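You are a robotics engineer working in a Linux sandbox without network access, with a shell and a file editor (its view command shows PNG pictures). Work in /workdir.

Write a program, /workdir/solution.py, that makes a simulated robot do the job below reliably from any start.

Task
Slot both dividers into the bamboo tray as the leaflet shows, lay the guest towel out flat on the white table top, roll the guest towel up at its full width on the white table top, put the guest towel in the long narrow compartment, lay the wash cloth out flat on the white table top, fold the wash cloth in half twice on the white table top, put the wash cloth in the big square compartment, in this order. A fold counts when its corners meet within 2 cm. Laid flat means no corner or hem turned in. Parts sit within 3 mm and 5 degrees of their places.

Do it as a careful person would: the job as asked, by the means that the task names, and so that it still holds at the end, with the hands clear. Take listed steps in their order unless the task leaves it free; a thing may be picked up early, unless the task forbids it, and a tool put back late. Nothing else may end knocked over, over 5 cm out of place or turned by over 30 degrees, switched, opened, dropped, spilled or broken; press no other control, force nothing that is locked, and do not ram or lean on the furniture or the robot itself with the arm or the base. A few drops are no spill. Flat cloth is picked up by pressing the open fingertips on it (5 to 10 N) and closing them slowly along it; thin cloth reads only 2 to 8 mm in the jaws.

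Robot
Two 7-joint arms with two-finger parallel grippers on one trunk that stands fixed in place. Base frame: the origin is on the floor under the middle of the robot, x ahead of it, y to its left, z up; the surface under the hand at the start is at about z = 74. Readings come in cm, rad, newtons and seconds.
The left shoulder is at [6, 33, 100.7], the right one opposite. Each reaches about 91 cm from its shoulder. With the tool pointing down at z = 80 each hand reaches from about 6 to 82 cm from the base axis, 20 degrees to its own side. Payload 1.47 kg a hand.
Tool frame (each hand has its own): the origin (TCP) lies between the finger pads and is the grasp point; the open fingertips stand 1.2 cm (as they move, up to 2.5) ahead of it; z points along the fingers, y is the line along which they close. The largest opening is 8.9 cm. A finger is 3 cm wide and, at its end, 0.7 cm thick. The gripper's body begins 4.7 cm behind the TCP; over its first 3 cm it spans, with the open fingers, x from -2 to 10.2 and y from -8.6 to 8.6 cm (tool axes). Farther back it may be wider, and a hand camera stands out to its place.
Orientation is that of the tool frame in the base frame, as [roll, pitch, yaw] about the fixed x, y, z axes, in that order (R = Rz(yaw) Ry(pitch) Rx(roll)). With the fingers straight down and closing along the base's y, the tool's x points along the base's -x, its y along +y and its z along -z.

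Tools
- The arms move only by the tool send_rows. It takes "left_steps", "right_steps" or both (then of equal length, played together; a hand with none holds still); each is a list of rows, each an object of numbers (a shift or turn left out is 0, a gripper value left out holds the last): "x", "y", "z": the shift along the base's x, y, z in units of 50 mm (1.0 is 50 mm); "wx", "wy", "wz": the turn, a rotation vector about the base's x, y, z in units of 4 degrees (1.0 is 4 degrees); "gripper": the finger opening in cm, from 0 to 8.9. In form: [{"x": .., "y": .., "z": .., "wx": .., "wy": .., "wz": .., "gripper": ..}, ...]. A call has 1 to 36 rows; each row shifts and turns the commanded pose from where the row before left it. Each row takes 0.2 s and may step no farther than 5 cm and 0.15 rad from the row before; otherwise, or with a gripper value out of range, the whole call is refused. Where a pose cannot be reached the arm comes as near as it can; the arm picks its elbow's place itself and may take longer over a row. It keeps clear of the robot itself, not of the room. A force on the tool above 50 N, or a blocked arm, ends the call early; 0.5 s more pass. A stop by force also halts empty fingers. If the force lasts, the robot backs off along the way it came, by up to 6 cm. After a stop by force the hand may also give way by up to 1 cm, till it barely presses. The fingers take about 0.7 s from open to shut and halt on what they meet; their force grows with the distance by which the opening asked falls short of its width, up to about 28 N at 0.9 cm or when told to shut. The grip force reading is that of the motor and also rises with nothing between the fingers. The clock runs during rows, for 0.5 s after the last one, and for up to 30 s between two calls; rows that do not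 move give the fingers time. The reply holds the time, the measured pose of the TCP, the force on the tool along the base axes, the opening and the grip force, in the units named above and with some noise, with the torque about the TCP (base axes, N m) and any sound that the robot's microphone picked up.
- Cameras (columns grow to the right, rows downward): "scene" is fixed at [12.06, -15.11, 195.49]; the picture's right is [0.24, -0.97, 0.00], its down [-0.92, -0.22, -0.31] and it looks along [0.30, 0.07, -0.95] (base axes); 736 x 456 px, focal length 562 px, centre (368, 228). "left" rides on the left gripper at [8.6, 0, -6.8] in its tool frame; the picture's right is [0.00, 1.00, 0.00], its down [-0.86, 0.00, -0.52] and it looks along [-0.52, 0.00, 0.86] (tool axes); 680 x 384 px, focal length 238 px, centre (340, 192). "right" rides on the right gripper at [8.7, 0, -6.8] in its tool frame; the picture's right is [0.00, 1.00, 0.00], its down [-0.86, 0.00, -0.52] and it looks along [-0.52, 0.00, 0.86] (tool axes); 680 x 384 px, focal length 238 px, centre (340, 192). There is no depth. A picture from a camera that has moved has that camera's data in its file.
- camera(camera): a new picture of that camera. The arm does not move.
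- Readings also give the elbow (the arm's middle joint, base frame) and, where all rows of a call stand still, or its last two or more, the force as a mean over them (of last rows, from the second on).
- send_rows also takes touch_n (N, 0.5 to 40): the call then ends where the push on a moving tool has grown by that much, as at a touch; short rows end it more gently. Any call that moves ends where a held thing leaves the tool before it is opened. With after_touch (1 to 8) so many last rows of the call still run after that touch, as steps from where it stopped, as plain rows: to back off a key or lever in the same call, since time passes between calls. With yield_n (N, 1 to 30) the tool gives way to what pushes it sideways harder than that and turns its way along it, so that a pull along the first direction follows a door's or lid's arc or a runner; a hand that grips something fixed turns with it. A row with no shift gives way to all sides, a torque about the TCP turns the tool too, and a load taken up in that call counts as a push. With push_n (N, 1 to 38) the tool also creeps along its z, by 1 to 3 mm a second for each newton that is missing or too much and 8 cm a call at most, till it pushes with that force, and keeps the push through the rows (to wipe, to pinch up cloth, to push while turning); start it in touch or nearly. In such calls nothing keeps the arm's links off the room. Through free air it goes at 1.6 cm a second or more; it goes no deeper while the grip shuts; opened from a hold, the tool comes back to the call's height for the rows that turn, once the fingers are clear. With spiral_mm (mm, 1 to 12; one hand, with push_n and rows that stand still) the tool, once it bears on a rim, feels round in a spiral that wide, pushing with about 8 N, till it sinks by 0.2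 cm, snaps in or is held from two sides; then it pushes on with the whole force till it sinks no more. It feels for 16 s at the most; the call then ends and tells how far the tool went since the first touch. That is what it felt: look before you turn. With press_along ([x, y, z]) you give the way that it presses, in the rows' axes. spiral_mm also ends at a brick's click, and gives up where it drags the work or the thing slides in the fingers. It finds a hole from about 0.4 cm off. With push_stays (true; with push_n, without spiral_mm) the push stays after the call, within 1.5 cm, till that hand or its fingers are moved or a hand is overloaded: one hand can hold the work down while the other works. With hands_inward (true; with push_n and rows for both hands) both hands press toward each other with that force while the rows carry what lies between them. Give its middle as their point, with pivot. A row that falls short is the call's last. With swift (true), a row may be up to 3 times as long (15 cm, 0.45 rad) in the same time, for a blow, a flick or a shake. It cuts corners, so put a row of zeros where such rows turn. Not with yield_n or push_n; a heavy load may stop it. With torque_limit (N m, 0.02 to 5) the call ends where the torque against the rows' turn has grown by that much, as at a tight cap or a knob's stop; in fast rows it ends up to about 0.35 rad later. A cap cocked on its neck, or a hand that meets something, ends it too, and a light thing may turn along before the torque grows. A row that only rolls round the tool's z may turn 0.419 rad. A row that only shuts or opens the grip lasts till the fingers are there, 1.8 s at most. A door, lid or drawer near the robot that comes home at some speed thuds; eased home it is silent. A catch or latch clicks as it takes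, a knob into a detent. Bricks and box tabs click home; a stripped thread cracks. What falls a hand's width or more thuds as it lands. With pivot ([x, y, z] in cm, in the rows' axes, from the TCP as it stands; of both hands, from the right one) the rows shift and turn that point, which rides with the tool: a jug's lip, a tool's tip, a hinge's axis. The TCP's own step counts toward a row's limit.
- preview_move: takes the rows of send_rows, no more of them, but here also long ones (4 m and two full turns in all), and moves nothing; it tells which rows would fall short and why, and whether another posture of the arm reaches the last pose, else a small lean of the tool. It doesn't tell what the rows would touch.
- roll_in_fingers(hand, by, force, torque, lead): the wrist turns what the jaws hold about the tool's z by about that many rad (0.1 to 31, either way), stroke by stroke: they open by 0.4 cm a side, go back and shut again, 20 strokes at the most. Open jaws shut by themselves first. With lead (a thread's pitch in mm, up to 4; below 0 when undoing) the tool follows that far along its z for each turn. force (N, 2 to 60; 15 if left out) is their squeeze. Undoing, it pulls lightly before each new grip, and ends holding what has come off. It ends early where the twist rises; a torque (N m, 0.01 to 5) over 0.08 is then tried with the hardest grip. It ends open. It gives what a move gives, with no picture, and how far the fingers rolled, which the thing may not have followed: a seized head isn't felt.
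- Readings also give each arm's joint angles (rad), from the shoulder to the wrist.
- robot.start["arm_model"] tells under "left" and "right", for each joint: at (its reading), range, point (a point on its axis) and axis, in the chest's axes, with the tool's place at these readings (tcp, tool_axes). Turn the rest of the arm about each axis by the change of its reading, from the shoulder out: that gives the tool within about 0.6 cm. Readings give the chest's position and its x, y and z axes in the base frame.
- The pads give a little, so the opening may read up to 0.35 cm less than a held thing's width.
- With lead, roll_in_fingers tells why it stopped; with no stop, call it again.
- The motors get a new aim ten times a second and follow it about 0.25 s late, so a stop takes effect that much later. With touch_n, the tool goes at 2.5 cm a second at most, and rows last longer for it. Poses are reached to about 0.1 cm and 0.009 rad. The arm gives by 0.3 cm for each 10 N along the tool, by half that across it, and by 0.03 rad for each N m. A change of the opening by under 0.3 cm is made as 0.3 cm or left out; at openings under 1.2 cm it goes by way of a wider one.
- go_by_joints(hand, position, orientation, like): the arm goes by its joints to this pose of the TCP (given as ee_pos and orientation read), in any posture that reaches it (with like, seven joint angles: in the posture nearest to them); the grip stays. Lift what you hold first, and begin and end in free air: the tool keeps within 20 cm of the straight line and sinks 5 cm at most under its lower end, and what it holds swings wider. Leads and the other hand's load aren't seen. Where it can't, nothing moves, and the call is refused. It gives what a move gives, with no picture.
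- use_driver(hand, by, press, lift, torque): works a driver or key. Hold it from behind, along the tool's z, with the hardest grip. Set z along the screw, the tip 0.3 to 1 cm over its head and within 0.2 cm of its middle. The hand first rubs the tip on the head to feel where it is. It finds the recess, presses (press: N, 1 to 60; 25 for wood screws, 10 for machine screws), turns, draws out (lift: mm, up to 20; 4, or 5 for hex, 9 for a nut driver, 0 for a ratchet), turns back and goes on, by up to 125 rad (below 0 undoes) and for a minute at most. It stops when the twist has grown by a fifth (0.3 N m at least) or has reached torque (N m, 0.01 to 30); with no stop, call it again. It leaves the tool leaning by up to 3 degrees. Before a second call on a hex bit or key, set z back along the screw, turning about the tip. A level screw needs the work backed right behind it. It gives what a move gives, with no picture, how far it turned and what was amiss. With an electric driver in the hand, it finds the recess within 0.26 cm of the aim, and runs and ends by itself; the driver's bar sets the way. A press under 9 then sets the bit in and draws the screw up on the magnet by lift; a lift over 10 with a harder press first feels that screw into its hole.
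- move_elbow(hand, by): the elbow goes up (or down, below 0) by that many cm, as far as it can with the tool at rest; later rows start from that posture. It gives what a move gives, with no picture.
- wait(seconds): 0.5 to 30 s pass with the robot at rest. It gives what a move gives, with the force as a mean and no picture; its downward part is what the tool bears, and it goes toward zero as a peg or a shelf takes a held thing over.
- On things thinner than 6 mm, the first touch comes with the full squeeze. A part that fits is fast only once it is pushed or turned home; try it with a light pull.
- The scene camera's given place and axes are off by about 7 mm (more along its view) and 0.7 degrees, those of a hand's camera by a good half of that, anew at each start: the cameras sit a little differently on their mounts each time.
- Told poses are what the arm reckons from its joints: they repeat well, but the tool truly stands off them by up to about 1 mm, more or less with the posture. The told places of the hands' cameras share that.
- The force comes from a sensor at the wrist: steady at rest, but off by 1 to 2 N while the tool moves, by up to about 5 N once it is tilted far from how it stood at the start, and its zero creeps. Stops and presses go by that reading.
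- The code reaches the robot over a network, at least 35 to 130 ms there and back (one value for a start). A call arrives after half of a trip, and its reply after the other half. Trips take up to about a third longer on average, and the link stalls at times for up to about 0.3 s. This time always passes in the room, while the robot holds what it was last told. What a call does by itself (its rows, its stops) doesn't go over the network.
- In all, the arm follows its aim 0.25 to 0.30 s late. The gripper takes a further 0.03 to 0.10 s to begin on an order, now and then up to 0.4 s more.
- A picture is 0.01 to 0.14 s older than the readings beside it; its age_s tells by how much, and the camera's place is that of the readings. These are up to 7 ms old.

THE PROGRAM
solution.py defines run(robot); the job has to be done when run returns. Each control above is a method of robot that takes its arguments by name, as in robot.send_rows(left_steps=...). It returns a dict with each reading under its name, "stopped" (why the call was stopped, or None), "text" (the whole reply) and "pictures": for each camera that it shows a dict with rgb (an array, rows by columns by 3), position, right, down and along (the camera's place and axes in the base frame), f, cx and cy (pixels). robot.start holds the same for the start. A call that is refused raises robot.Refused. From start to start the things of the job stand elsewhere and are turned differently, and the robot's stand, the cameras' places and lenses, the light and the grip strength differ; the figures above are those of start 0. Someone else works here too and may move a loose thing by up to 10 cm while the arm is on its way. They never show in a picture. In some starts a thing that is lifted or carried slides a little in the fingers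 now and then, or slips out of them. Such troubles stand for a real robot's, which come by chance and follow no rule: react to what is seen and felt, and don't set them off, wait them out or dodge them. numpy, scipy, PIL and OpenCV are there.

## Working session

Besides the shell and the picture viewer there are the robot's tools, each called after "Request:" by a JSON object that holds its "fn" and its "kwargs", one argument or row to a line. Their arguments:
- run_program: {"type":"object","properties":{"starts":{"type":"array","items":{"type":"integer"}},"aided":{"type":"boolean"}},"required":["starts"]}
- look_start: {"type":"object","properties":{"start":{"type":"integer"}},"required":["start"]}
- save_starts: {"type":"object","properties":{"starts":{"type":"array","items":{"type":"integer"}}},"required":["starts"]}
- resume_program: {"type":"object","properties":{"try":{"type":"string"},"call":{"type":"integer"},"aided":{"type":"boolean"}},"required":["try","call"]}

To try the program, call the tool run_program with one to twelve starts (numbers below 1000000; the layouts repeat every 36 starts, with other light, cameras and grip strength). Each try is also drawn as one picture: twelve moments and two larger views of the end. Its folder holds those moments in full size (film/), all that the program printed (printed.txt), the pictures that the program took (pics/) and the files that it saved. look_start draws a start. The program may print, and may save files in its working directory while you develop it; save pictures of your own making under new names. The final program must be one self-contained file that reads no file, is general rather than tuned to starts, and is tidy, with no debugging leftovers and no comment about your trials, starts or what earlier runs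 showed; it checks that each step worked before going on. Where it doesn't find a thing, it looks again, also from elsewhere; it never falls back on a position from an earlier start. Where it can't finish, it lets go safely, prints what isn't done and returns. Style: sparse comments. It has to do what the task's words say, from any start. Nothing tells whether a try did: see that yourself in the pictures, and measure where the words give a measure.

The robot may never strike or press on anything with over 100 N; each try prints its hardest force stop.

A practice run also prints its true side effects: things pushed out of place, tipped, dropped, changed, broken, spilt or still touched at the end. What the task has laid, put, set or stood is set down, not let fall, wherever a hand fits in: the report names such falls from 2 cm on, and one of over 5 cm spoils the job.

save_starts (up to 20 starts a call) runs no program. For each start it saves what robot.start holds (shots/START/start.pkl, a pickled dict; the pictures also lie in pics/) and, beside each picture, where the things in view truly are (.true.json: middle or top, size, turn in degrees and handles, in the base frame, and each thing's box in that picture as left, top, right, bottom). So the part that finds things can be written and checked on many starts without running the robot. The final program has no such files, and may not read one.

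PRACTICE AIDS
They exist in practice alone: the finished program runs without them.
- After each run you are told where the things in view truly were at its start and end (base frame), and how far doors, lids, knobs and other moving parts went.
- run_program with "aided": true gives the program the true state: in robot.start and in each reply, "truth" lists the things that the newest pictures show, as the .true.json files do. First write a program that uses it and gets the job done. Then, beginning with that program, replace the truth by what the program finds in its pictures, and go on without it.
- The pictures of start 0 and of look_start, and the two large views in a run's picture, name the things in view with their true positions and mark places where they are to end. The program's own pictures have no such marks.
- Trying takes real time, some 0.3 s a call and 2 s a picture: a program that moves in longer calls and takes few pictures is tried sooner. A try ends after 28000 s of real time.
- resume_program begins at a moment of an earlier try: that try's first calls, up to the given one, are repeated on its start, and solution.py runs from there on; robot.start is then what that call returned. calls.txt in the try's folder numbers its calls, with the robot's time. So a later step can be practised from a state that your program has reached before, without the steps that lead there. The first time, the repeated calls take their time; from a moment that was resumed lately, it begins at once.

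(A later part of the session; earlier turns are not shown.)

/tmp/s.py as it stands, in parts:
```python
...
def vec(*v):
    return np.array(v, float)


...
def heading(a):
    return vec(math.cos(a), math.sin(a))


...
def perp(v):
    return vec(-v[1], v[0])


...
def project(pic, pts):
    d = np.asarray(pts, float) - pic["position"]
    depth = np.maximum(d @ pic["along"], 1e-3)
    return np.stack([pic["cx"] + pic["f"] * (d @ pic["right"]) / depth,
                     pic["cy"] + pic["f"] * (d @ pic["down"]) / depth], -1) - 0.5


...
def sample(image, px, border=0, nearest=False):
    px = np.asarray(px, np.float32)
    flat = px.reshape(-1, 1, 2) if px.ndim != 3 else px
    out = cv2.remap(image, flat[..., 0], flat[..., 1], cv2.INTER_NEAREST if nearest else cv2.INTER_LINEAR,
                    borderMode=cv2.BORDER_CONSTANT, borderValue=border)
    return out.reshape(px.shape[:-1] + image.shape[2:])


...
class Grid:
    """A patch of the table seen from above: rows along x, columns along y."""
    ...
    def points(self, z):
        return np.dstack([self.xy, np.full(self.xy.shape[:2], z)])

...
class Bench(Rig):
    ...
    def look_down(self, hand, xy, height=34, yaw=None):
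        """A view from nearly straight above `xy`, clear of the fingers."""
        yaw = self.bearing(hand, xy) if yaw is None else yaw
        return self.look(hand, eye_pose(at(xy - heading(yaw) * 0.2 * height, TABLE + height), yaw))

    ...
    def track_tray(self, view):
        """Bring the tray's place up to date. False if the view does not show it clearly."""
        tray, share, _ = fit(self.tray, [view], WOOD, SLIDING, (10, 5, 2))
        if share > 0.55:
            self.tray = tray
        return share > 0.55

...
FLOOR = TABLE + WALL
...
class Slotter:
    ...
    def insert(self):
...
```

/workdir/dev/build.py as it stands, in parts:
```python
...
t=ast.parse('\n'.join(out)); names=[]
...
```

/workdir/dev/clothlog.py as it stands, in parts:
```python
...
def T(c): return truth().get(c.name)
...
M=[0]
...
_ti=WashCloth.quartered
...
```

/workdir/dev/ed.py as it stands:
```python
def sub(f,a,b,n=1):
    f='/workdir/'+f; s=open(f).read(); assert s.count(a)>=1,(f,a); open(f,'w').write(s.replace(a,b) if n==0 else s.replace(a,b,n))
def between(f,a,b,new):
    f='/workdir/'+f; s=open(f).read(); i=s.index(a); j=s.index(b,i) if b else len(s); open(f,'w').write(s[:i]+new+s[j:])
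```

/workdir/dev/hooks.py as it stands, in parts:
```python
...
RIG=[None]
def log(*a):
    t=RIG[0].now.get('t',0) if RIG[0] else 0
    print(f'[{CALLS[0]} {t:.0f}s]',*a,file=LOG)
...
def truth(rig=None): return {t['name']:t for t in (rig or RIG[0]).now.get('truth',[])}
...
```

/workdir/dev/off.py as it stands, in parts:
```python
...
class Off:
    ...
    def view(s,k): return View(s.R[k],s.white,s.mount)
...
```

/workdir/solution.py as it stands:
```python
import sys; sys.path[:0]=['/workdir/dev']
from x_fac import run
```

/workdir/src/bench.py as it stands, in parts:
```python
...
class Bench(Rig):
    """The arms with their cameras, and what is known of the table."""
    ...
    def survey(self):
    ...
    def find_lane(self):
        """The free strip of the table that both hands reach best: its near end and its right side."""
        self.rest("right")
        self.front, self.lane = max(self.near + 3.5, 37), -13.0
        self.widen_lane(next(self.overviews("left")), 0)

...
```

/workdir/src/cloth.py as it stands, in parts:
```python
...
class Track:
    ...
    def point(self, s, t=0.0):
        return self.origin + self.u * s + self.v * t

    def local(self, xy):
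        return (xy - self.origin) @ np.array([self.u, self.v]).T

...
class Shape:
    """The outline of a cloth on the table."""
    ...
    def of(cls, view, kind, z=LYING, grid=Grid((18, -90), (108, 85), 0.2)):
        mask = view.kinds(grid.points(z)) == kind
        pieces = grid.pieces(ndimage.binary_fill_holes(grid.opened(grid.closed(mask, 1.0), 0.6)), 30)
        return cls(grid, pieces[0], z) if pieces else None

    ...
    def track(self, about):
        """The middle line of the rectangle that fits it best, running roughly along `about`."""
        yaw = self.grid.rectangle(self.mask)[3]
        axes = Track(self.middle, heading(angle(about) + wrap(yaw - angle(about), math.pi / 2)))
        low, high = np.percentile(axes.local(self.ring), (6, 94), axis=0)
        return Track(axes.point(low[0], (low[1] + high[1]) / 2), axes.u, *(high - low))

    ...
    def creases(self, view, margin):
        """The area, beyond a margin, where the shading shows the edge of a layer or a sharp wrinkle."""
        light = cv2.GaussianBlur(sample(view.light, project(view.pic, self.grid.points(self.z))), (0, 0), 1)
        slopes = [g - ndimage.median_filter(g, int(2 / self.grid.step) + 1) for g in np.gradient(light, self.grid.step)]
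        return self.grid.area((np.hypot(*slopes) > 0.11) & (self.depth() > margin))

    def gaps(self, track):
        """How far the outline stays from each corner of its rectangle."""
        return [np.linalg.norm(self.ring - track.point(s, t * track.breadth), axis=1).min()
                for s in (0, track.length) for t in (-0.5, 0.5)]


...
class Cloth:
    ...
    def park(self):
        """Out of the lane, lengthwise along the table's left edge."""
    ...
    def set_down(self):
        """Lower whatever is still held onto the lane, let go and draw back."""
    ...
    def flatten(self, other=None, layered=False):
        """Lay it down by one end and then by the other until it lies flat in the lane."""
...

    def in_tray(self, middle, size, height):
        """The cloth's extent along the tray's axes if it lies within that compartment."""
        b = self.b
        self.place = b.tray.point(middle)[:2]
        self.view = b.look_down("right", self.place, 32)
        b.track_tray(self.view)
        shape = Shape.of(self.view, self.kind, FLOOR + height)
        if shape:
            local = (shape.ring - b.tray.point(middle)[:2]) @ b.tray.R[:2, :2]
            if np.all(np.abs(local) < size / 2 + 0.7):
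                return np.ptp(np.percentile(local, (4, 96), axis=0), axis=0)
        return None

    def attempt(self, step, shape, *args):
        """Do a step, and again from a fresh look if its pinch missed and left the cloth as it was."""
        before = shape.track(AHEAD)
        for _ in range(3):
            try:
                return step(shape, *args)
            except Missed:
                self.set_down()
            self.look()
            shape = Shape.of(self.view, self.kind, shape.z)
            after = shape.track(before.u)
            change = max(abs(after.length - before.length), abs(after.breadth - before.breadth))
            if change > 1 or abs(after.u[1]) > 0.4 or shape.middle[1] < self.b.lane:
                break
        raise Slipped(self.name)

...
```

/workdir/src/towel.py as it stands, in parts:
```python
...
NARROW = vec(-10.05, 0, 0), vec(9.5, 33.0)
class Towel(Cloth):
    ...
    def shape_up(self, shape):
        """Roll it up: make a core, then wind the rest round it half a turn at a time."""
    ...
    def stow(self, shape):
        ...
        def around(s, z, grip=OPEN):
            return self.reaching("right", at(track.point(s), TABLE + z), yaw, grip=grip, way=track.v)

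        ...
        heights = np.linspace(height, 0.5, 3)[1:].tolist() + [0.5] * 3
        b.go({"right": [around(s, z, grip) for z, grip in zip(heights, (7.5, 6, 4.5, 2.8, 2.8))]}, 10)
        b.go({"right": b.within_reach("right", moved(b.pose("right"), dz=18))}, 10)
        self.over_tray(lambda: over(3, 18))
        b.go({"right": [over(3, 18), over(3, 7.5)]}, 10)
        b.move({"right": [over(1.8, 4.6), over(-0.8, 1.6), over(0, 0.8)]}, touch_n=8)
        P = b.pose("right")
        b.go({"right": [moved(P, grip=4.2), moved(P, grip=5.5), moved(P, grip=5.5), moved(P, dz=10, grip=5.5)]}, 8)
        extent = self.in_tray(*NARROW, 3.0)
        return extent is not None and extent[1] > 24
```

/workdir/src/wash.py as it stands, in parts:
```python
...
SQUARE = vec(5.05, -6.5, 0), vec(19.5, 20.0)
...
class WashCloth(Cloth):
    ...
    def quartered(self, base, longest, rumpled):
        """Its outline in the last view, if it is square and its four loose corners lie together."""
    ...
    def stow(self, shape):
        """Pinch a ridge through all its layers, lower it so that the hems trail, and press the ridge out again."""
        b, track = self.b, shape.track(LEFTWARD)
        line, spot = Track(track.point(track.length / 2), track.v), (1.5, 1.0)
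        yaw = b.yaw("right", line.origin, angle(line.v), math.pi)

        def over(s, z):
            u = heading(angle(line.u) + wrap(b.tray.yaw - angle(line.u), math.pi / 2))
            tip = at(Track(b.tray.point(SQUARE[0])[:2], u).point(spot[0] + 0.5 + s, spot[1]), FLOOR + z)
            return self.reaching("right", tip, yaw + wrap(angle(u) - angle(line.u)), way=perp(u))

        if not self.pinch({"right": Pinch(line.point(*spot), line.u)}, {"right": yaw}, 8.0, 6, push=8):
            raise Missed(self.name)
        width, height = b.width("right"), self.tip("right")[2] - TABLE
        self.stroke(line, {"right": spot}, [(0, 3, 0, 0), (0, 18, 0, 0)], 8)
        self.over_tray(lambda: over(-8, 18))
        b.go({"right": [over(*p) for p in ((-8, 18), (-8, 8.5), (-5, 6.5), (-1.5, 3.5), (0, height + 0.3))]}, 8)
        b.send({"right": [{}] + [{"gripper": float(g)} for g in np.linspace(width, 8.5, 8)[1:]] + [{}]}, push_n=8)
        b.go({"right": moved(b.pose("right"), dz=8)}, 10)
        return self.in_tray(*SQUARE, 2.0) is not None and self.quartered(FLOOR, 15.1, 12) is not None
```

```bash
cd /workdir; cat src/bench.py; cat dev/clothlog.py; cat dev/drv_full.py; ls dev
```

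```text
from sight import *

# ---------------------------------------------------------------- looking and travelling

EYE = vec(8.65, 0, -6.8)
GAZE = 0.54  # the lean at which a hand's camera looks straight down
REST = {"left": vec(28, 60, 106), "right": vec(28, -62, 106)}


def eye_pose(eye, yaw, tilt=0.0, grip=OPEN):
    """The pose that has the camera at `eye`, looking down and `tilt` toward `yaw`."""
    lean = heading(yaw) * (GAZE + tilt)
    return pose(eye - down(yaw, lean) @ EYE, yaw, lean, grip)


def frame(P):
    return P[:3], down(P[3], P[4:6])


def backed(P, by, grip=None):
    return moved(P, *(frame(P)[1][:, 2] * -by), grip=grip)


class Bench(Rig):
    """The arms with their cameras, and what is known of the table."""

    def __init__(self, robot):
        super().__init__(robot)
        self.white, self.mount = {}, {h: np.zeros(6) for h in HANDS}
        self.tray = self.near = self.left = self.front = self.lane = None

    def laden(self, hand):
        return self.width(hand) > 0.12 and self.grip[hand] < max(2.9, self.width(hand) - 0.12)

    def slack(self, hand, P):
        return self.arms[hand].slack(*frame(P))

    def wrist(self, hand, P):
        return P[:3] - frame(P)[1][:, 2] * self.arms[hand].along

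    def twist(self, hand, P):
        return abs(P[3] - self.bearing(hand, P))

    def yaw(self, hand, p, a, period=2 * math.pi):
        """The heading `a`, give or take whole periods, that turns the wrist least."""
        middle = self.bearing(hand, p)
        return middle + wrap(a - middle, period)

    def clearance(self, places, yaws):
        """The gap between two upright hands at these places, and between their wrists and forearms."""
        grippers, arms = [], []
        for hand, xy, yaw in zip(HANDS, places, yaws):
            ahead, back = heading(yaw), unit(self.arms[hand].shoulder[:2] - xy)
            grippers.append([xy + ahead * x + perp(ahead) * y for x, y in ((0, -5.5), (0, 0), (0, 5.5), (8, -2.5), (8, 2.5))])
            arms.append([xy + back * x for x in (0, 7.6, 15, 22)])
        return min(distance.cdist(*grippers).min() - 7.0, distance.cdist(*arms).min() - 12.5)

    def within_reach(self, hand, P, margin=1.5):
        P = P.copy()
        while self.slack(hand, P) < margin:
            P[:2] += unit(self.arms[hand].shoulder[:2] - P[:2]) * 0.5
        while self.wrist(hand, P)[0] < 15 and norm(self.wrist(hand, P) - self.arms[hand].shoulder) < 26:
            P[0] += 0.5
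        return P

    def settle(self, paths):
        for _ in range(2):
            if any(norm(self.pose(h)[:3] - P[:3]) + 16 * norm(self.pose(h)[3:6] - P[3:6]) > 0.06
                   for h, P in paths.items()):
                self.go(paths, 8)

    def travel(self, goals, height=90, speed=24):
        """Up to `height` if lower, across, and down to the goals."""
        paths = {}
        for hand, goal in goals.items():
            here = self.pose(hand)
            paths[hand] = [self.within_reach(hand, moved(P, dz=max(height - P[2], 0)), 0.3) for P in (here, goal)] + [goal]
        self.go(paths, speed)

    def unwind(self, hand, P):
        """Go to the high pose P by the joints if the elbow has wandered from above the arm's line."""
        q = self.now[hand + "_joint angles"]
        side = -1 if hand == "left" else 1
        bearing = angle(P[:2] - self.arms[hand].shoulder[:2])
        if abs(q[2]) < 0.8 and abs(q[0] - side * bearing) < 1.1 and abs(q[4]) < 1.5:
            return
        here = self.pose(hand)
        self.go({hand: self.within_reach(hand, moved(here, dz=max(103 - here[2], 0)))})
        try:
            self.take(self.robot.go_by_joints(
                hand=hand, position=P[:3].tolist(), orientation=Rotation.from_matrix(frame(P)[1]).as_euler("xyz").tolist(),
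                like=[side * bearing, 0.0, 0.0, 1.8, 0.0, 1.5, float(side * (bearing - P[3]))]))
        except self.robot.Refused:
            pass

    def rest_pose(self, hand):
        return pose(REST[hand], self.bearing(hand, REST[hand]))

    def rest(self, *hands):
        goals = {h: self.rest_pose(h) for h in hands if norm(self.pose(h)[:3] - REST[h]) > 1}
        if goals:
            self.travel(goals, 96)

    def letting_go(self, hand, opening):
        """The way to open the jaws and draw them back."""
        P = self.pose(hand)
        clear = backed(P, 7, opening)
        clear[4] = min(clear[4], max(clear[0] - 45, 0) / 30)
        return [moved(P, grip=g) for g in (max(opening / 2, P[6]), opening, opening)] + [self.within_reach(hand, clear, 0.3)]

    def withdraw(self, hand, opening):
        """Let go and go to rest, with the elbow raised if the arm is in its own way."""
        for _ in range(3):
            try:
                if self.pose(hand)[2] < 96 or self.laden(hand):
                    self.go({hand: self.letting_go(hand, min(opening, OPEN))}, 12)
                return self.rest(hand)
            except Slipped:
                pass
            except Blocked:
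                self.take(self.robot.move_elbow(hand=hand, by=10))
        raise Failed(f"the {hand} arm is stuck")

    def put_down(self, hand):
        """Set down whatever the hand still holds where it is, and take the hand clear."""
        try:
            if self.laden(hand):
                self.move({hand: moved(self.pose(hand), dz=TABLE + 2 - self.pose(hand)[2])}, touch_n=4)
        except Slipped:
            pass
        self.withdraw(hand, self.width(hand) + 2.5)

    def finish(self):
        for hand in HANDS:
            try:
                self.put_down(hand)
            except (Failed, self.robot.Refused):
                print(f"The {hand} hand could not be taken clear.")

    def see(self, hand):
        pic = self.picture(hand)
        if hand not in self.white:
            self.white[hand] = white_of(pic)
        return View(pic, self.white[hand], self.mount[hand])

    def look(self, hand, P, height=92):
        P = moved(P, grip=self.grip[hand]) if self.laden(hand) else P
        self.travel({hand: self.within_reach(hand, P)}, height)
        self.send({hand: [{}]})
        return self.see(hand)

    def look_down(self, hand, xy, height=34, yaw=None):
        """A view from nearly straight above `xy`, clear of the fingers."""
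        yaw = self.bearing(hand, xy) if yaw is None else yaw
        return self.look(hand, eye_pose(at(xy - heading(yaw) * 0.2 * height, TABLE + height), yaw))

    def aimed(self, hand, xy, yaw, height=46):
        """A pose whose camera has all round `xy` in sight, from as nearly above it as the arm reaches."""
        eye = at(xy - heading(yaw) * 6, TABLE + height)
        while True:
            P = eye_pose(eye, yaw, math.atan2((xy - eye[:2]) @ heading(yaw) - 8, height))
            if self.slack(hand, P) > 1.5:
                return self.within_reach(hand, P)
            eye[:2] += unit(self.arms[hand].shoulder[:2] - eye[:2])

    def overviews(self, hand):
        """Wide views of the table, one after another, for as long as they are wanted."""
        side = 1 if hand == "left" else -1
        for x, y, tilt in ((42, 30, 0.2), (34, 45, 0.2), (55, 10, 0.2), (40, 20, -0.1)):
            P = eye_pose(vec(x, side * y, 125), 0, tilt)
            self.unwind(hand, P)
            yield self.look(hand, P, 104)

    def survey(self):
        self.travel({h: eye_pose(vec(42, y, 125), 0, 0.2) for h, y in zip(HANDS, (30, -30))}, 108)
        for view in self.overviews("left"):
            self.near, self.left = table_edges(view)
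            if self.near and self.left:
                break
        else:
            raise Failed("the table's edges were not found")
        self.find_tray()
        self.rest("left")
        self.calibrate()

    def find_tray(self):
        for view in self.overviews("right"):
            self.tray = find_tray(view)
            if self.tray:
                return view
        raise Failed("the tray was not found")

    def calibrate(self):
        """Find how each camera sits on its hand, and the tray's exact place, from views all round the tray."""
        for _ in range(3):
            middle, bearing = self.tray.p[:2], self.bearing("right", self.tray.p)
            views = [self.look("right", pose(at(middle + heading(bearing + a) * 5.5, z), bearing + a))
                     for a, z in ((-2.1, 106), (-0.3, 93), (2.1, 104))]
            views.append(self.look_down("right", middle, 42))
            tray, share, mount = fit(self.tray, views, WOOD, SLIDING, (16, 8, 4, 2, 2), np.zeros(6))
            tray = right_way_tray(tray, views)
            if tray and share > 0.75:
                self.tray, self.mount["right"] = tray, mount
                return
            self.find_tray()
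        raise Failed("the tray could not be measured")

    def track_tray(self, view):
        """Bring the tray's place up to date. False if the view does not show it clearly."""
        tray, share, _ = fit(self.tray, [view], WOOD, SLIDING + vec(0, 0, 0.1, 0.003, 0.003, 0), (10, 5, 2))
        if share > 0.84:
            self.tray = Box.standing(TRAY, tray.p, tray.yaw)
        return share > 0.84

    def refind_tray(self):
        """Look for the tray afresh, wherever it has been moved to."""
        old, view = self.tray, self.look_down("right", self.tray.p[:2], 48)
        if self.track_tray(view):
            return
        self.tray = find_tray(view)
        if not self.tray:
            view = self.find_tray()
        self.tray = self.tray if abs(wrap(self.tray.yaw - old.yaw)) < math.pi / 2 else self.tray.reversed()
        self.track_tray(view)

    def find_lane(self):
        """The free strip of the table that both hands reach best: its near end and its right side."""
        self.rest("right")
        self.front, self.lane = max(self.near + 3.5, 37), -13.0
        self.widen_lane(next(self.overviews("left")), 0)

    def widen_lane(self, view, least):
        """Keep the lane clear of the rack and the tray, if they stand in it by more than `least`."""
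        kinds = view.kinds(WHOLE.points(TABLE + 1))
        cloth = ndimage.binary_dilation(WHOLE.opened(kinds >= GREEN, 1.5), WHOLE.disc(4))
        x, y = WHOLE.xy[..., 0], WHOLE.xy[..., 1]
        wood = np.isin(kinds, WOOD) & ~cloth & (x > self.near) & (x < self.front + 48) & (y < self.left - 40)
        wood = np.any(WHOLE.pieces(wood, 4) + [wood & False], 0)
        lane = np.max((y + np.where(x < self.front + 20, 6.0, 3.5))[wood], initial=self.lane)
        if lane > self.lane + least:
            self.lane = lane
from hooks import *
from wash import *
import cloth, os
from PIL import Image
START=int(os.getcwd().split('start')[-1]) if 'start' in os.getcwd() else 0
def T(c): return truth().get(c.name)
N=[0]
def label(c,xy):
    t=c.true
    if not t: return '?'
    d=[norm(vec(*k[:2])-xy) for k in t['own_corners']]; i=int(np.argmin(d))
    return f'{i}@{d[i]:.1f}' if d[i]<4 else '-'
def draw(c,shape,extra=None):
    m=shape.middle; g=Grid(m-27,m+27,0.18)
    im=sample(c.view.pic['rgb'],project(c.view.pic,g.points(LYING))); im=np.clip(im*(200/max(np.percentile(im,85),1)),0,255).astype(np.uint8)[::-1,::-1].copy()
    def uv(p): q=g.cell(p[:2]); return (int(im.shape[1]-q[0]),int(im.shape[0]-q[1]))
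    for k in shape.corners: cv2.circle(im,uv(k.xy),int(2+5*k.quality),(0,0,255),1)
    if c.true:
        for i,k in enumerate(c.true['own_corners']): cv2.putText(im,str(i),uv(vec(*k)),0,.5,(255,0,0),1); cv2.circle(im,uv(vec(*k)),2,(255,0,0),-1)
    for h,p in (extra or {}).items(): cv2.line(im,uv(p.xy-p.across*3),uv(p.xy+p.across*3),(255,0,255) if h=='left' else (0,255,255),2)
    cv2.putText(im,f'{N[0]} c{c.at_call} a{shape.area/c.size[0]/c.size[1]:.2f} o{c.true and c.true.get("lies_open")}',(3,14),0,.5,(0,0,0),2)
    Image.fromarray(im).save(f'v{N[0]:02d}{c.name[0]}.png')
_look=Cloth.look
def look(c,*a,**k):
    s=_look(c,*a,**k); c.true=T(c); c.shape=s; N[0]+=1; c.at_call=CALLS[0]; draw(c,s)
    pickle.dump(dict(pic=c.view.pic,true=c.true,white=c.b.white,kind=c.kind,front=c.b.front,lane=c.b.lane,mount=c.b.mount,near=c.b.near,left=c.b.left,tray=c.b.tray),open(f'v{N[0]:02d}.pkl','wb'))
    t=s.track(AHEAD)
    log('look',N[0],c.name[0],f'a{s.area/c.size.prod():.2f}',c.true and c.true.get('lies_open'),f'o{t.origin.round(1)} {math.degrees(angle(t.u)):.0f}d {t.length:.1f}x{t.breadth:.1f} gap{max(s.gaps(t)):.1f}',c.true and c.true.get('top_z')); return s
Cloth.look=look
_pinch=Cloth.pinch
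def pinch(c,p,y,*a,**k):
    draw(c,c.shape,p); r=_pinch(c,p,y,*a,**k); log('pinch',[(label(c,p[h].corner.xy) if p[h].corner else h[0],c.b.width(h),round(norm(c.b.pose(h)[4:6]),2)) for h in p]); return r
Cloth.pinch=pinch
W=lambda c,*a:(fmt(a),[c.b.width(h) for h in HANDS])
trace(Cloth,'pull_taut',W); trace(Cloth,'lay',W); trace(Bench,'find_lane',lambda b:fmt((b.near,b.left,b.front,b.lane)))
_holding=Cloth.holding
def holding(c,*h): r=_holding(c,*h); c.widths=[c.b.width(k) for k in h]; return r
Cloth.holding=holding
M=[0]
def profile(c,track,tag='',s=3.0):
    """side view of the roll's left end"""
    b=c.b; end=track.point(s,track.breadth/2); yaw=angle(track.v)
    b.rest('right')
    b.travel({'left':pose(at(end+track.v*5,85),yaw,-track.v*.3)},92); b.go({'left':pose(at(end+track.v*4.7,80.5),yaw,-track.v*.45)})
    pic=b.picture('left'); M[0]+=1; k=16
    S,Z=np.meshgrid(np.arange(-9,15,1/k),np.arange(82,73,-1/k)); P=np.dstack([end[0]+S*track.u[0],end[1]+S*track.u[1],Z])
    im=sample(pic['rgb'],project(pic,P)); im=np.clip(im*(215/np.percentile(im,90)),0,255).astype(np.uint8)
    for x in range(0,24): cv2.line(im,(x*k,9*k-(10 if x%5==1 else 4)),(x*k,9*k),(255,0,0),1)
    cv2.putText(im,f'{M[0]} {tag}',(5,16),0,.5,(0,0,255),2); Image.fromarray(im).save(f'p{M[0]:02d}.png')
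    b.go({'left':pose(at(end+track.v*5,88),yaw,-track.v*.3)})
def prepared(robot,lane=None):
    resume(robot); b=Bench(robot); RIG[0]=b
    from dv import truth0
    t=truth0(START); tb=t['white table top']['top']; b.near,b.left=tb[0]-35.2,tb[1]+70.3
    b.tray=Box.standing(TRAY,t['bamboo tray']['centre'],math.radians(t['bamboo tray']['yaw']))
    for h in HANDS:
        if b.now[h+'_grasp_force']>8: b.grip[h]=0.0
    if lane is not None: b.front,b.lane=max(b.near+3.5,37),lane
    return b
def calibrated(b,run):
    import glob
    for f in sorted(glob.glob(f'/workdir/runs/{run}/v*.pkl')):
        d=pickle.load(open(f,'rb'))
        if np.abs(d['pic']['right']-pickle.load(open(f,'rb'))['pic']['right']).max()==0 and 'mount' in d: b.mount,b.white,b.front,b.lane,b.near,b.left,b.tray=d['mount'],d['white'],d['front'],d['lane'],d['near'],d['left'],d['tray']; return

def meet(c):
    if not T(c): return log("corners unseen")
    k=np.array(T(c)['own_corners']); d=[round(norm((k[i]-k[j])[:2]),1) for i in range(4) for j in range(i)]
    log('corners',k.tolist(),sorted(d),T(c)['top_z'])
def snap(b,hand='right'):
    M[0]+=1; Image.fromarray(b.picture(hand)['rgb']).save(f'p{M[0]:02d}.png')
trace(WashCloth,'lay_edge',lambda c,*a:c.widths)
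CLOSE=[False]
def order_of(c):
    k=np.array(T(c)['own_corners']); i=np.argsort(k[:,0]); return sorted(i[:2],key=lambda j:-k[j,1])+sorted(i[2:],key=lambda j:-k[j,1])
_f1=WashCloth.first_fold
def first_fold(c,sh):
    c.order=order_of(c) if T(c) else None; r=_f1(c,sh); s=Shape.of(c.view,c.kind,TABLE+.7); t=s.track(AHEAD); e=''
    if T(c) and c.order:
        nl,nr,fl,fr=np.array(T(c)['own_corners'])[c.order]; e=f'{(nl-fl)[:2].round(1)} {(nr-fr)[:2].round(1)}'
    log('FOLD1',r is not None,f'{t.length:.1f}x{t.breadth:.1f} gap{max(s.gaps(t)):.1f}',e); return r
WashCloth.first_fold=first_fold
_ti=WashCloth.quartered
def quartered(c,base,*a):
    r=_ti(c,base,*a); e=''; M[0]+=1; st=None; ms=None
    s=Shape.of(c.view,c.kind,base+1.6,Grid.around(c.place,17,.1))
    if s:
        tr=s.track(LEFTWARD); ac=Track(tr.point(0,-tr.breadth/2),tr.v)
        ms=vec(s.ledge(c.view,tr,2.8-tr.breadth/2,4),s.ledge(c.view,ac,-4,3),s.gaps(tr)[0],tr.length,tr.breadth,s.area,s.creases(c.view,2.8)).round(1)
    if T(c) and c.order and s:
        nl,nr,fl,fr=np.array(T(c)['own_corners'])[c.order]; st=np.array([fr,nr,nl,fl]); loc=s.track(LEFTWARD).local(st[:,:2]); loc-=loc.min(0)
        e='max %.1f s%s t%s'%(distance.pdist(loc).max(),loc[:,0].round(1),loc[:,1].round(1))
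    log('TIDY' if base==TABLE else 'TRAY',r is not None,ms,e)
    pickle.dump(dict(top=c.view.raw,white=c.b.white['right'],mount=c.b.mount['right'],stack=st,base=base,place=c.place),open(f'm{M[0]:02d}.pkl','wb'))
    g=Grid.around(c.place,13,.1); im=sample(c.view.pic['rgb'],project(c.view.pic,g.points(base+1.6)))[::-1,::-1].copy()
    cv2.putText(im,f'{M[0]} {r is not None} {e[:8]}',(3,16),0,.6,(0,0,255),2); Image.fromarray(im).save(f'm{M[0]:02d}.png')
    return r
WashCloth.quartered=quartered
_in=Cloth.in_tray
def in_tray(c,*a):
    r=_in(c,*a); log('in_tray',c.name,r,T(c) and T(c)['top_z']); Image.fromarray(c.view.pic['rgb']).save(f't{CALLS[0]:03d}.png'); pickle.dump(dict(pic=c.view.pic,true=T(c),white=c.b.white['right'],tray=c.b.tray),open(f't{CALLS[0]:03d}.pkl','wb'))
    return r
Cloth.in_tray=in_tray
for n in ('flatten','set_down','retrieve','park','slide'): trace(Cloth,n)
trace(Cloth,'shake_out',lambda c,s,l:f'layered={l} {c.widths}')
for k in (Towel,WashCloth): trace(k,'stow'); trace(k,'shape_up')
trace(Towel,'wrap_tail',lambda c,*a:c.widths); trace(Towel,'flip',lambda c,*a:c.widths)
trace(Bench,'refind_tray')
_ch=Cloth.check_hold
def check_hold(c,*h):
    if not c.holding(*h): log('LOST',c.name,h,c.widths)
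    _ch(c,*h)
Cloth.check_hold=check_hold
trace(Towel,'tuck_tail')
PROFILE=[0]
_pr=Towel.progress
def progress(c,lo,hi):
    try: s,t=_pr(c,lo,hi)
    except Slipped: log('BADROLL',lo,round(hi,1)); t=c.shape.track(AHEAD); PROFILE[0] and profile(c,t,'BAD',t.length/2); raise
    if PROFILE[0] and t.length<PROFILE[0]: profile(c,t,f'{t.length:.1f} c{CALLS[0]}',3)
    return s,t
Towel.progress=progress
CAP=[1500]
_l2=Cloth.look
def look2(c):
    if c.b.now['t']>CAP[0]: raise Failed('time cap')
    return _l2(c)
Cloth.look=look2
import sys; sys.path[:0]=['/workdir/dev']
from clothlog import *
import main
for n in ('locate','pick_standing','pick_lying','slot','seated','drag','run'): trace(Slotter,n)
for n in ('survey','finish'): trace(Bench,n)
def run(robot):
    main.run(robot); log('END')
__pycache__
a.png
b.png
build.py
chk6.py
cloth_v1.py
clothlog.py
drv_flat.py
drv_full.py
drv_wood.py
dv.py
ed.py
ends.py
f1.py
f1chk.py
f1gap.py
f1pics.py
fac.py
folds.py
hooks.py
lg.sh
m0.png
m1.png
m2.png
midarc.py
midchk.py
midchk2.py
mont.py
near1.py
near2.py
off.py
pad2.py
pad3.py
pad4.py
pad5.py
padchk.py
pads.py
padsum.py
rag.py
rolls.py
rows.py
sheet.py
sm.py
src_055
src_059
src_061
src_066
src_067
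story.py
t_div.py
t_flat.py
t_pinch.py
t_wood.py
tab.py
tr1.py
vs.py
x_fac.py
x_fold.py
x_pad.py
x_roll.py
x_sec.py
x_stow.py
x_two.py
```

```bash
cd /workdir; cat dev/ed.py; cat dev/hooks.py; cat dev/x_fac.py; cat dev/rag.py; ls runs | tail -30; tail -5 runs/076*1344/printed.txt 2>/dev/null
```

```text
def sub(f,a,b,n=1):
    f='/workdir/'+f; s=open(f).read(); assert s.count(a)>=1,(f,a); open(f,'w').write(s.replace(a,b) if n==0 else s.replace(a,b,n))
def between(f,a,b,new):
    f='/workdir/'+f; s=open(f).read(); i=s.index(a); j=s.index(b,i) if b else len(s); open(f,'w').write(s[:i]+new+s[j:])
import sys; sys.path[:0]=['/workdir/src','/workdir/dev']
import numpy as np, math, pickle, time, functools, traceback
import core
from core import *
np.set_printoptions(precision=2,suppress=True,linewidth=200)
LOG=open('log.txt','a',buffering=1)
RIG=[None]
def log(*a):
    t=RIG[0].now.get('t',0) if RIG[0] else 0
    print(f'[{CALLS[0]} {t:.0f}s]',*a,file=LOG)
CALLS=[0]
def truth(rig=None): return {t['name']:t for t in (rig or RIG[0]).now.get('truth',[])}
_take=Rig.take
def take(self,r):
    RIG[0]=self; CALLS[0]+=1
    r=_take(self,r)
    for k in r:
        if 'sound' in k or 'heard' in k: log('SOUND',k,r[k])
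    return r
Rig.take=take
_send=Rig.send
def send(self,rows,**o):
    try: r=_send(self,rows,**o)
    except Slipped as e: log('SLIPPED',str(e)[:50],*[(self.pose(h)[:3],self.width(h)) for h in rows]); raise
    if r and not ("touch_n" in o and "as much as was asked" in r): log("STOP",o,r[:110],*[(self.pose(h)[:3],self.force(h)) for h in rows])
    return r
Rig.send=send
def fmt(v):
    if hasattr(v,'yaw') and hasattr(v,'size'): return f'Box({v.p},{math.degrees(v.yaw):.1f})'
    if isinstance(v,(float,np.floating)): return f'{v:.2f}'
    if isinstance(v,(tuple,list)): return '('+', '.join(fmt(x) for x in v[:8])+')'
    s=str(v); return type(v).__name__ if ' object at ' in s or len(s)>150 else s
def trace(owner,name,after=None):
    f=getattr(owner,name)
    @functools.wraps(f)
    def g(*a,**k):
        r=f(*a,**k); log(name,'->',fmt(r),after(*a,**k) if after else ''); return r
    setattr(owner,name,g)
def resume(robot):
    if 'arm_model' not in robot.start or 'left_ee_pos' not in robot.start:
        s=robot.wait(seconds=0.5); s['arm_model']=pickle.load(open('/workdir/shots/0/start.pkl','rb'))['arm_model']; robot.start=s
from clothlog import *
import wash
H='right'
def st4(c): nl,nr,fl,fr=np.array(T(c)['own_corners'])[c.order]; return np.array([fr,nr,nl,fl])
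def stack(c,sh): loc=sh.track(LEFTWARD).local(st4(c)[:,:2]); return loc-loc[1:3].mean(0)
def mx(c): return distance.pdist(st4(c)[:,:2]).max()
def close(c,sh,base):
    b=c.b; tr=sh.track(LEFTWARD); k=tr.point(1,1-tr.breadth/2); v=b.look(H,eye_pose(at(k,base+20),b.pose(H)[3]),88)
    pickle.dump(dict(top=v.raw,far=c.view.raw,white=b.white[H],mount=b.mount[H],stack=st4(c),base=base,place=c.place),open(f'n{M[0]:02d}.pkl','wb'))
def ridge(c,sh,spot,base):
    b=c.b; track=sh.track(LEFTWARD); line=Track(track.point(track.length/2),track.v); yaw=b.yaw(H,line.origin,angle(line.v),math.pi)
    def over(s,z):
        u=heading(angle(line.u)+wrap(b.tray.yaw-angle(line.u),math.pi/2))
        return c.reaching(H,at(Track(b.tray.p[:2],u).point(spot[0]+.5+s,spot[1]),FLOOR+z),yaw+wrap(angle(u)-angle(line.u)),way=perp(u))
    c.pinch({H:Pinch(line.point(*spot),line.u)},{H:yaw},8.0,6,push=8); c.w=b.width(H); z=c.tip(H)[2]-base
    c.stroke(line,{H:spot},[(0,3,0,0),(0,16,0,0)],8)
    b.go({H:over(-8,16)},16); b.go({H:[over(-8,8.5),over(-5,6.5),over(-1.5,3.5),over(0,z+.3)]},8)
    b.send({H:[{}]+[{"gripper":float(g)} for g in np.linspace(c.w,8.5,8)[1:]]+[{}]},push_n=8)
    b.go({H:moved(b.pose(H),dz=8)},10)
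def brush(c,sh,spot,base,g0=1.5):
    b=c.b; track=sh.track(LEFTWARD); line=Track(track.point(track.length/2),track.v); yaw=b.yaw(H,line.origin,angle(line.v),math.pi)
    P=lambda z:c.reaching(H,at(line.point(*spot),base+z),yaw,grip=g0,way=line.v)
    b.travel({H:P(5)},88); b.move({H:P(0)},touch_n=4); c.w=g0
    b.send({H:[{}]+[{"gripper":float(g)} for g in np.linspace(g0,7,8)[1:]]+[{}]},push_n=8)
    b.go({H:moved(b.pose(H),dz=8)},10)
SPOTS={'V':(1.5,1.0),'A':(0.3,1.0),'B':(1.5,3.3),'C':(0.3,3.3)}
SK=[(1.1,1.1),(0.85,1.25)]
def measure(c,sh,tag,k,a,m):
    b=c.b; c.place=b.tray.p[:2]; c.view=b.look_down(H,c.place,30); r=c.quartered(FLOOR,1.05,12) is not None
    sh=Shape.of(c.view,c.kind,FLOOR+1.6); tr=sh.track(LEFTWARD); d=stack(c,sh)-a
    log('STOWED',tag,k,r,'%.1f>%.1f'%(m,mx(c)),'w',c.w,'%.1fx%.1f'%(tr.length,tr.breadth),'top %.1f'%(T(c)['top_z']-FLOOR),'ds',d[:,0].round(1),'dt',d[:,1].round(1),'img',M[0])
    close(c,sh,FLOOR); return sh
def run(robot):
    b=Bench(robot); t=Towel(b); c=WashCloth(b); CAP[0]=760
    try:
        b.survey(); b.find_lane(); t.park(); i=START//2
        for n in range(5):
            sh=c.flatten(t,n>0); l,r=SK[(START+n)%2]; wash.SKEW.update(left=l,right=r); log('SKEW',l,r)
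            try:
                sh=c.first_fold(sh)
                if not sh and Shape.of(c.view,c.kind).track(AHEAD).length>15: continue
                sh=sh or Shape.of(c.view,c.kind,TABLE+.7)
                c.attempt(c.second_fold,sh); sh=Shape.of(c.view,c.kind,TABLE+1.6); base=TABLE; close(c,sh,base)
                for k in range(3):
                    if mx(c)>3.3 or b.now['t']>CAP[0]+60: break
                    v='VABC'[i%4]; i+=1; a,m=stack(c,sh),mx(c); ridge(c,sh,SPOTS[v],base); base=FLOOR; sh=measure(c,sh,v,k,a,m)
                    if k!=1:
                        a,m=stack(c,sh),mx(c); brush(c,sh,(SPOTS[v][0],4.3),base); sh=measure(c,sh,'brush'+v,k,a,m)
                if b.now['t']>CAP[0]-200: break
            except (Slipped,Blocked) as e: log('EXC',str(e)[:60]); c.set_down()
    except Failed as e: log('FAILED',e)
import sys; sys.path[:0]=['/workdir/src','/workdir/dev']
from dv import load, grid, truth0
from wash import *
import glob,json
ims=[]
for d in sorted(g for r in sys.argv[1:] for g in glob.glob(f'/workdir/runs/{r}_start*')):
    t=truth0(int(d.split('start')[-1]))['long narrow compartment']; c=vec(*t['top'][:2]); u=heading(math.radians(t['yaw']))
    fs=sorted(glob.glob(d+'/pics/*_right.json'),key=lambda f:int(f.split('/')[-1].split('_')[0])); white=white_of(load(fs[1][:-5]+'.png'))
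    for f in fs:
        j=json.load(open(f)); p=vec(*j['position'])
        if abs(p[2]-106)<.4 and j['along'][2]<-.999 and norm(p[:2]-vec(*j['down'][:2])*6.4-c)<4:
            pic=load(f[:-5]+'.png'); v=View(pic,white,np.zeros(6)); sh=Shape.of(v,GREEN,FLOOR+3,Grid.around(c,22,.2))
            if not sh: continue
            light = cv2.GaussianBlur(sample(v.light, project(v.pic, sh.grid.points(sh.z))), (0, 0), 1)
            g=np.hypot(*[g - ndimage.median_filter(g, 11) for g in np.gradient(light, .2)]); a=[sh.grid.area((g>k)&(sh.depth()>1)) for k in (.11,.2,.3)]
            S,T=np.meshgrid(np.arange(-17,17,.14),np.arange(-7,6,.14)); P=np.dstack([c[0]+T*u[0]+S*u[1],c[1]+T*u[1]-S*u[0],S*0+77.5])
            im=sample(pic['rgb'],project(pic,P)); im=np.clip(im*(215/np.percentile(im,92)),0,255).astype(np.uint8); cv2.putText(im,d[-4:]+' %.0f %.0f %.0f L%.1f'%(*a,sh.track(perp(u)).length),(3,12),0,.45,(255,0,0),1); ims.append((a[1],im))
grid([i for _,i in sorted(ims,key=lambda r:r[0])],5,243)
069_start1300
070_start23
071_start1272
072_start1272
073_start1272
074_start1272
075_start1332
075_start1333
075_start1334
075_start1335
075_start1336
075_start1337
075_start1338
075_start1339
075_start1340
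075_start1341
075_start1342
075_start1343
076_start1344
076_start1345
076_start1346
076_start1347
076_start1348
076_start1349
076_start1350
076_start1351
076_start1352
076_start1353
076_start1354
076_start1355
```

```bash
cd /workdir; cat > /tmp/e.py <<'E'
import sys; sys.path.insert(0,'/workdir/dev')
from ed import *
between('src/cloth.py','    def in_tray','    def attempt','''    def in_tray(self, middle, size, height):
        """The cloth's outline if it lies within that compartment."""
        b = self.b
        self.place = b.tray.point(middle)[:2]
        self.view = b.look_down("right", self.place, 32)
        b.track_tray(self.view)
        shape = Shape.of(self.view, self.kind, FLOOR + height)
        inside = shape and np.all(np.abs((shape.ring - b.tray.point(middle)[:2]) @ b.tray.R[:2, :2]) < size / 2 + 0.7)
        return shape if inside else None

''')
sub('src/towel.py','''        extent = self.in_tray(*NARROW, 3.0)
        return extent is not None and extent[1] > 24''','''        roll = self.in_tray(*NARROW, 3.0)
        return roll and roll.track(perp(heading(b.tray.yaw))).length > 24 and roll.creases(self.view, 1) < 22''')
sub('src/wash.py','''return self.in_tray(*SQUARE, 2.0) is not None and self.quartered(FLOOR, 15.1, 12) is not None''','''return self.in_tray(*SQUARE, 2.0) and self.quartered(FLOOR, 15.1, 12)''')
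sub('dev/clothlog.py',"ms=vec(s.ledge(c.view,tr,2.8-tr.breadth/2,4),s.ledge(c.view,ac,-4,3),s.gaps(tr)[0],tr.length,tr.breadth,s.area,s.creases(c.view,2.8)).round(1)","ms=vec(tr.length,tr.breadth,s.area,s.creases(top,2.8)).round(1)")
sub('dev/clothlog.py',"    r=_ti(c,base,*a); e='';","    top=c.view; before=dict(truth()); r=_ti(c,base,*a); e='';")
sub('dev/clothlog.py',"log('in_tray',c.name,r,T(c) and T(c)['top_z'])","log('in_tray',c.name,r and (round(r.track(perp(heading(c.b.tray.yaw))).length,1),round(r.creases(c.view,1),1)),T(c) and T(c)['top_z'])")
sub('dev/clothlog.py',"CAP=[1500]","""import wash
_cs=wash.corner_spread
def corner_spread(view,corner,z):
    r=_cs(view,corner,z); M[0]+=1; t=truth().get('wash cloth'); e=''
    if t:
        k=corner.local(np.array(t['own_corners'])[:,:2]); k=k[(np.abs(k)<6).all(1)]; e=(round(distance.pdist(k).max(),2) if len(k)>1 else None,k.round(1).tolist())
    log('SPREAD',round(r,2),e,'img',M[0])
    pickle.dump(dict(raw=view.raw,pic=view.pic,white=RIG[0].white,mount=RIG[0].mount,corner=corner,z=z,true=t),open(f'n{M[0]:02d}.pkl','wb'))
    g=Grid.around(corner.origin,7,.05); im=sample(view.pic['rgb'],project(view.pic,g.points(z)))[::-1,::-1].copy()
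    cv2.putText(im,f'{M[0]} {r:.1f} {e and e[0]}',(3,16),0,.6,(0,0,255),2); Image.fromarray(im).save(f'n{M[0]:02d}.png')
    return r
wash.corner_spread=corner_spread
CAP=[1500]""")
E
python3 /tmp/e.py; python3 dev/rag.py 075; grep -n "" runs/076_start1344/log.txt | head -60; python3 dev/build.py /tmp/s.py; python3 -m pyflakes /tmp/s.py 2>&1 | head
```

```text
1:[24 42s] find_lane -> None (28.50, 65.50, 37, 8.80)
2:[33 55s] look 1 g a0.28 0.28 o[35.4 36.9] -33d 24.1x16.9 gap8.9 79.6
3:[36 64s] pinch [('l', 1.97, 0.01)]
4:[38 72s] slide -> None 
5:[42 79s] look 2 g a0.31 0.31 o[67.6 49.6] 25d 22.7x19.1 gap7.0 80.0
6:[45 89s] pinch [('l', 1.68, 0.05)]
7:[47 94s] slide -> None 
8:[51 99s] look 3 g a0.34 0.34 o[68.8 56.5] -26d 24.3x21.2 gap8.0 79.5
9:[51 99s] park -> None 
10:[58 108s] look 4 w a0.31 0.3 o[65.6 19.5] 30d 14.8x21.7 gap8.1 80.0
11:[61 117s] pinch [('l', 1.33, 0.01)]
12:[63 124s] slide -> None 
13:[67 131s] look 5 w a0.34 0.34 o[43.1 18.9] 34d 16.9x20.9 gap5.8 79.2
14:[71 150s] pinch [('2@0.8', 0.81, 0.0), ('3@0.5', 0.61, 0.01)]
15:[74 154s] pull_taut -> 18.33 ('(29.60)', [0.35, 0.61])
16:[76 158s] pull_taut -> 18.80 ('(41.03)', [0.35, 0.61])
17:[78 167s] lay -> None ('(18.80, False)', [0.35, 0.61])
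18:[83 176s] look 6 w a0.84 0.83 o[40.6 21.6] 4d 24.1x27.3 gap1.1 76.2
19:[87 197s] pinch [('1@0.3', 0.72, 0.01), ('0@0.6', 0.67, 0.01)]
20:[90 201s] pull_taut -> 23.58 ('(29.60)', [0.61, 0.64])
21:[92 205s] pull_taut -> 23.85 ('(41.03)', [0.55, 0.61])
22:[94 213s] lay -> None ('(23.85, False)', [0.55, 0.61])
23:[99 224s] look 7 w a0.90 0.91 o[39.9 22.4] 1d 24.5x27.8 gap0.6 78.0
24:[103 245s] pinch [('2@0.6', 0.67, 0.01), ('3@0.6', 0.61, 0.01)]
25:[106 251s] pull_taut -> 22.92 ('(41.03)', [0.43, 0.52])
26:[108 258s] lay -> None ('(22.92, True)', [0.49, 0.49])
27:[115 273s] look 8 w a1.01 1.0 o[36.3 22. ] -1d 27.4x27.9 gap1.0 74.9
28:[115 273s] flatten -> Shape 
29:[115 273s] SKEW 1.1 1.1
30:[119 288s] pinch [('l', 0.49, 0.1), ('r', 0.55, 0.1)]
31:[125 300s] lay_edge -> None [0.43, 0.52]
32:[129 308s] look 9 w a0.52 0.53 o[38.4 20.9] 1d 13.9x28.6 gap0.7 75.8
33:[129 308s] FOLD1 True 13.9x28.3 gap0.8 [ 0.6 -1.1] [-0.3 -0.7]
34:[133 323s] pinch [('l', 0.67, 0.14)]
35:[137 334s] lay_edge -> None [0.49]
36:[141 343s] TIDY False [  2.1   0.    0.9  14.5  14.3 202.1   2. ] max 1.5 s[0.7 0.  0.  1.5] t[0.  0.2 0.  0.1]
37:[147 357s] pinch [('r', 2.03, 0.01)]
38:[155 378s] TRAY False [  2.    0.    0.5  14.7  14.  199.1   0. ] max 1.9 s[0.9 0.4 0.  1.9] t[0.1 0.1 0.  0. ]
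39:[155 378s] STOWED V 0 False 1.5>1.9 w 2.03 14.6x13.9 top 2.9 ds [ 0.   0.2 -0.2  0.2] dt [ 0.1 -0.1  0.1 -0.1] img 2
40:[165 413s] TRAY False [  2.1   0.    0.6  14.7  14.1 200.9   0. ] max 2.1 s[1.  0.5 0.  2.1] t[0.3 0.4 0.3 0. ]
41:[165 413s] STOWED brushV 0 False 1.9>2.1 w 1.5 14.6x14.0 top 2.7 ds [ 0.   0.  -0.   0.1] dt [ 0.   0.  -0.  -0.2] img 3
42:[171 428s] pinch [('r', 1.97, 0.01)]
43:[179 445s] TRAY False [  2.    0.    0.9  14.7  12.9 179.6   0.8] max 2.0 s[0.9 0.5 0.  2. ] t[1.  0.6 0.5 0. ]
44:[179 445s] STOWED A 1 False 2.1>2.0 w 1.97 14.6x12.9 top 4.4 ds [-0.1  0.  -0.  -0.1] dt [ 0.4 -0.   0.  -0.3] img 4
45:[185 459s] pinch [('r', 2.23, 0.01)]
46:[193 476s] TRAY False [  1.9   0.    1.1  14.6  13.1 179.6   1.2] max 1.9 s[0.9 0.5 0.  1.9] t[0.6 0.2 0.2 0. ]
47:[193 476s] STOWED B 2 False 2.0>1.9 w 2.23 14.7x12.9 top 4.5 ds [ 0. -0.  0. -0.] dt [-0.1 -0.   0.   0.4] img 5
48:[203 495s] TRAY False [  1.9   0.    0.9  14.6  13.9 194.8   0. ] max 2.1 s[0.9 0.5 0.  2. ] t[0.9 0.4 0.5 0. ]
49:[203 495s] STOWED brushB 2 False 1.9>2.1 w 1.5 14.5x13.8 top 3.8 ds [-0.  -0.   0.   0.1] dt [-0.  -0.   0.  -0.3] img 6
50:[212 510s] look 10 w a0.27 0.26 o[ 43.9 -48. ] 12d 14.2x15.0 gap1.8 78.4
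51:[218 524s] pinch [('r', 0.52, 0.01)]
52:[223 545s] set_down -> None 
53:[223 545s] retrieve -> None 
54:[227 552s] look 11 w a0.30 0.29 o[45.5 22.2] 26d 16.1x16.1 gap3.1 78.4
55:[231 576s] pinch [('l', 0.0, 0.0)]
56:[233 583s] set_down -> None 
57:[237 590s] look 12 w a0.30 0.3 o[45.3 22.9] 22d 16.2x15.7 gap2.6 78.5
58:[241 604s] pinch [('-', 0.84, 0.01), ('-', 1.04, 0.02)]
59:[244 608s] pull_taut -> 14.60 ('(29.60)', [0.81, 0.84])
60:[246 612s] pull_taut -> 14.65 ('(41.03)', [0.81, 0.84])
dup []
python3.13: No module named pyflakes
```

```bash
cd /workdir; cat > dev/x_w.py <<'E'
import sys; sys.path[:0]=['/workdir/dev']
from clothlog import *
def run(robot):
    b=Bench(robot); t=Towel(b); c=WashCloth(b); CAP[0]=560
    try:
        b.survey(); b.find_lane(); t.park()
        for n in range(5):
            sh=c.flatten(t,n>0)
            try:
                sh=c.shape_up(sh)
                if sh: c.attempt(c.stow,sh)
            except (Slipped,Blocked) as e: log('EXC',str(e)[:60]); c.set_down()
            if b.now['t']>CAP[0]-150: break
    except Failed as e: log('FAILED',e)
E
cp dev/x_w.py solution.py
```

```text
(no output)
```

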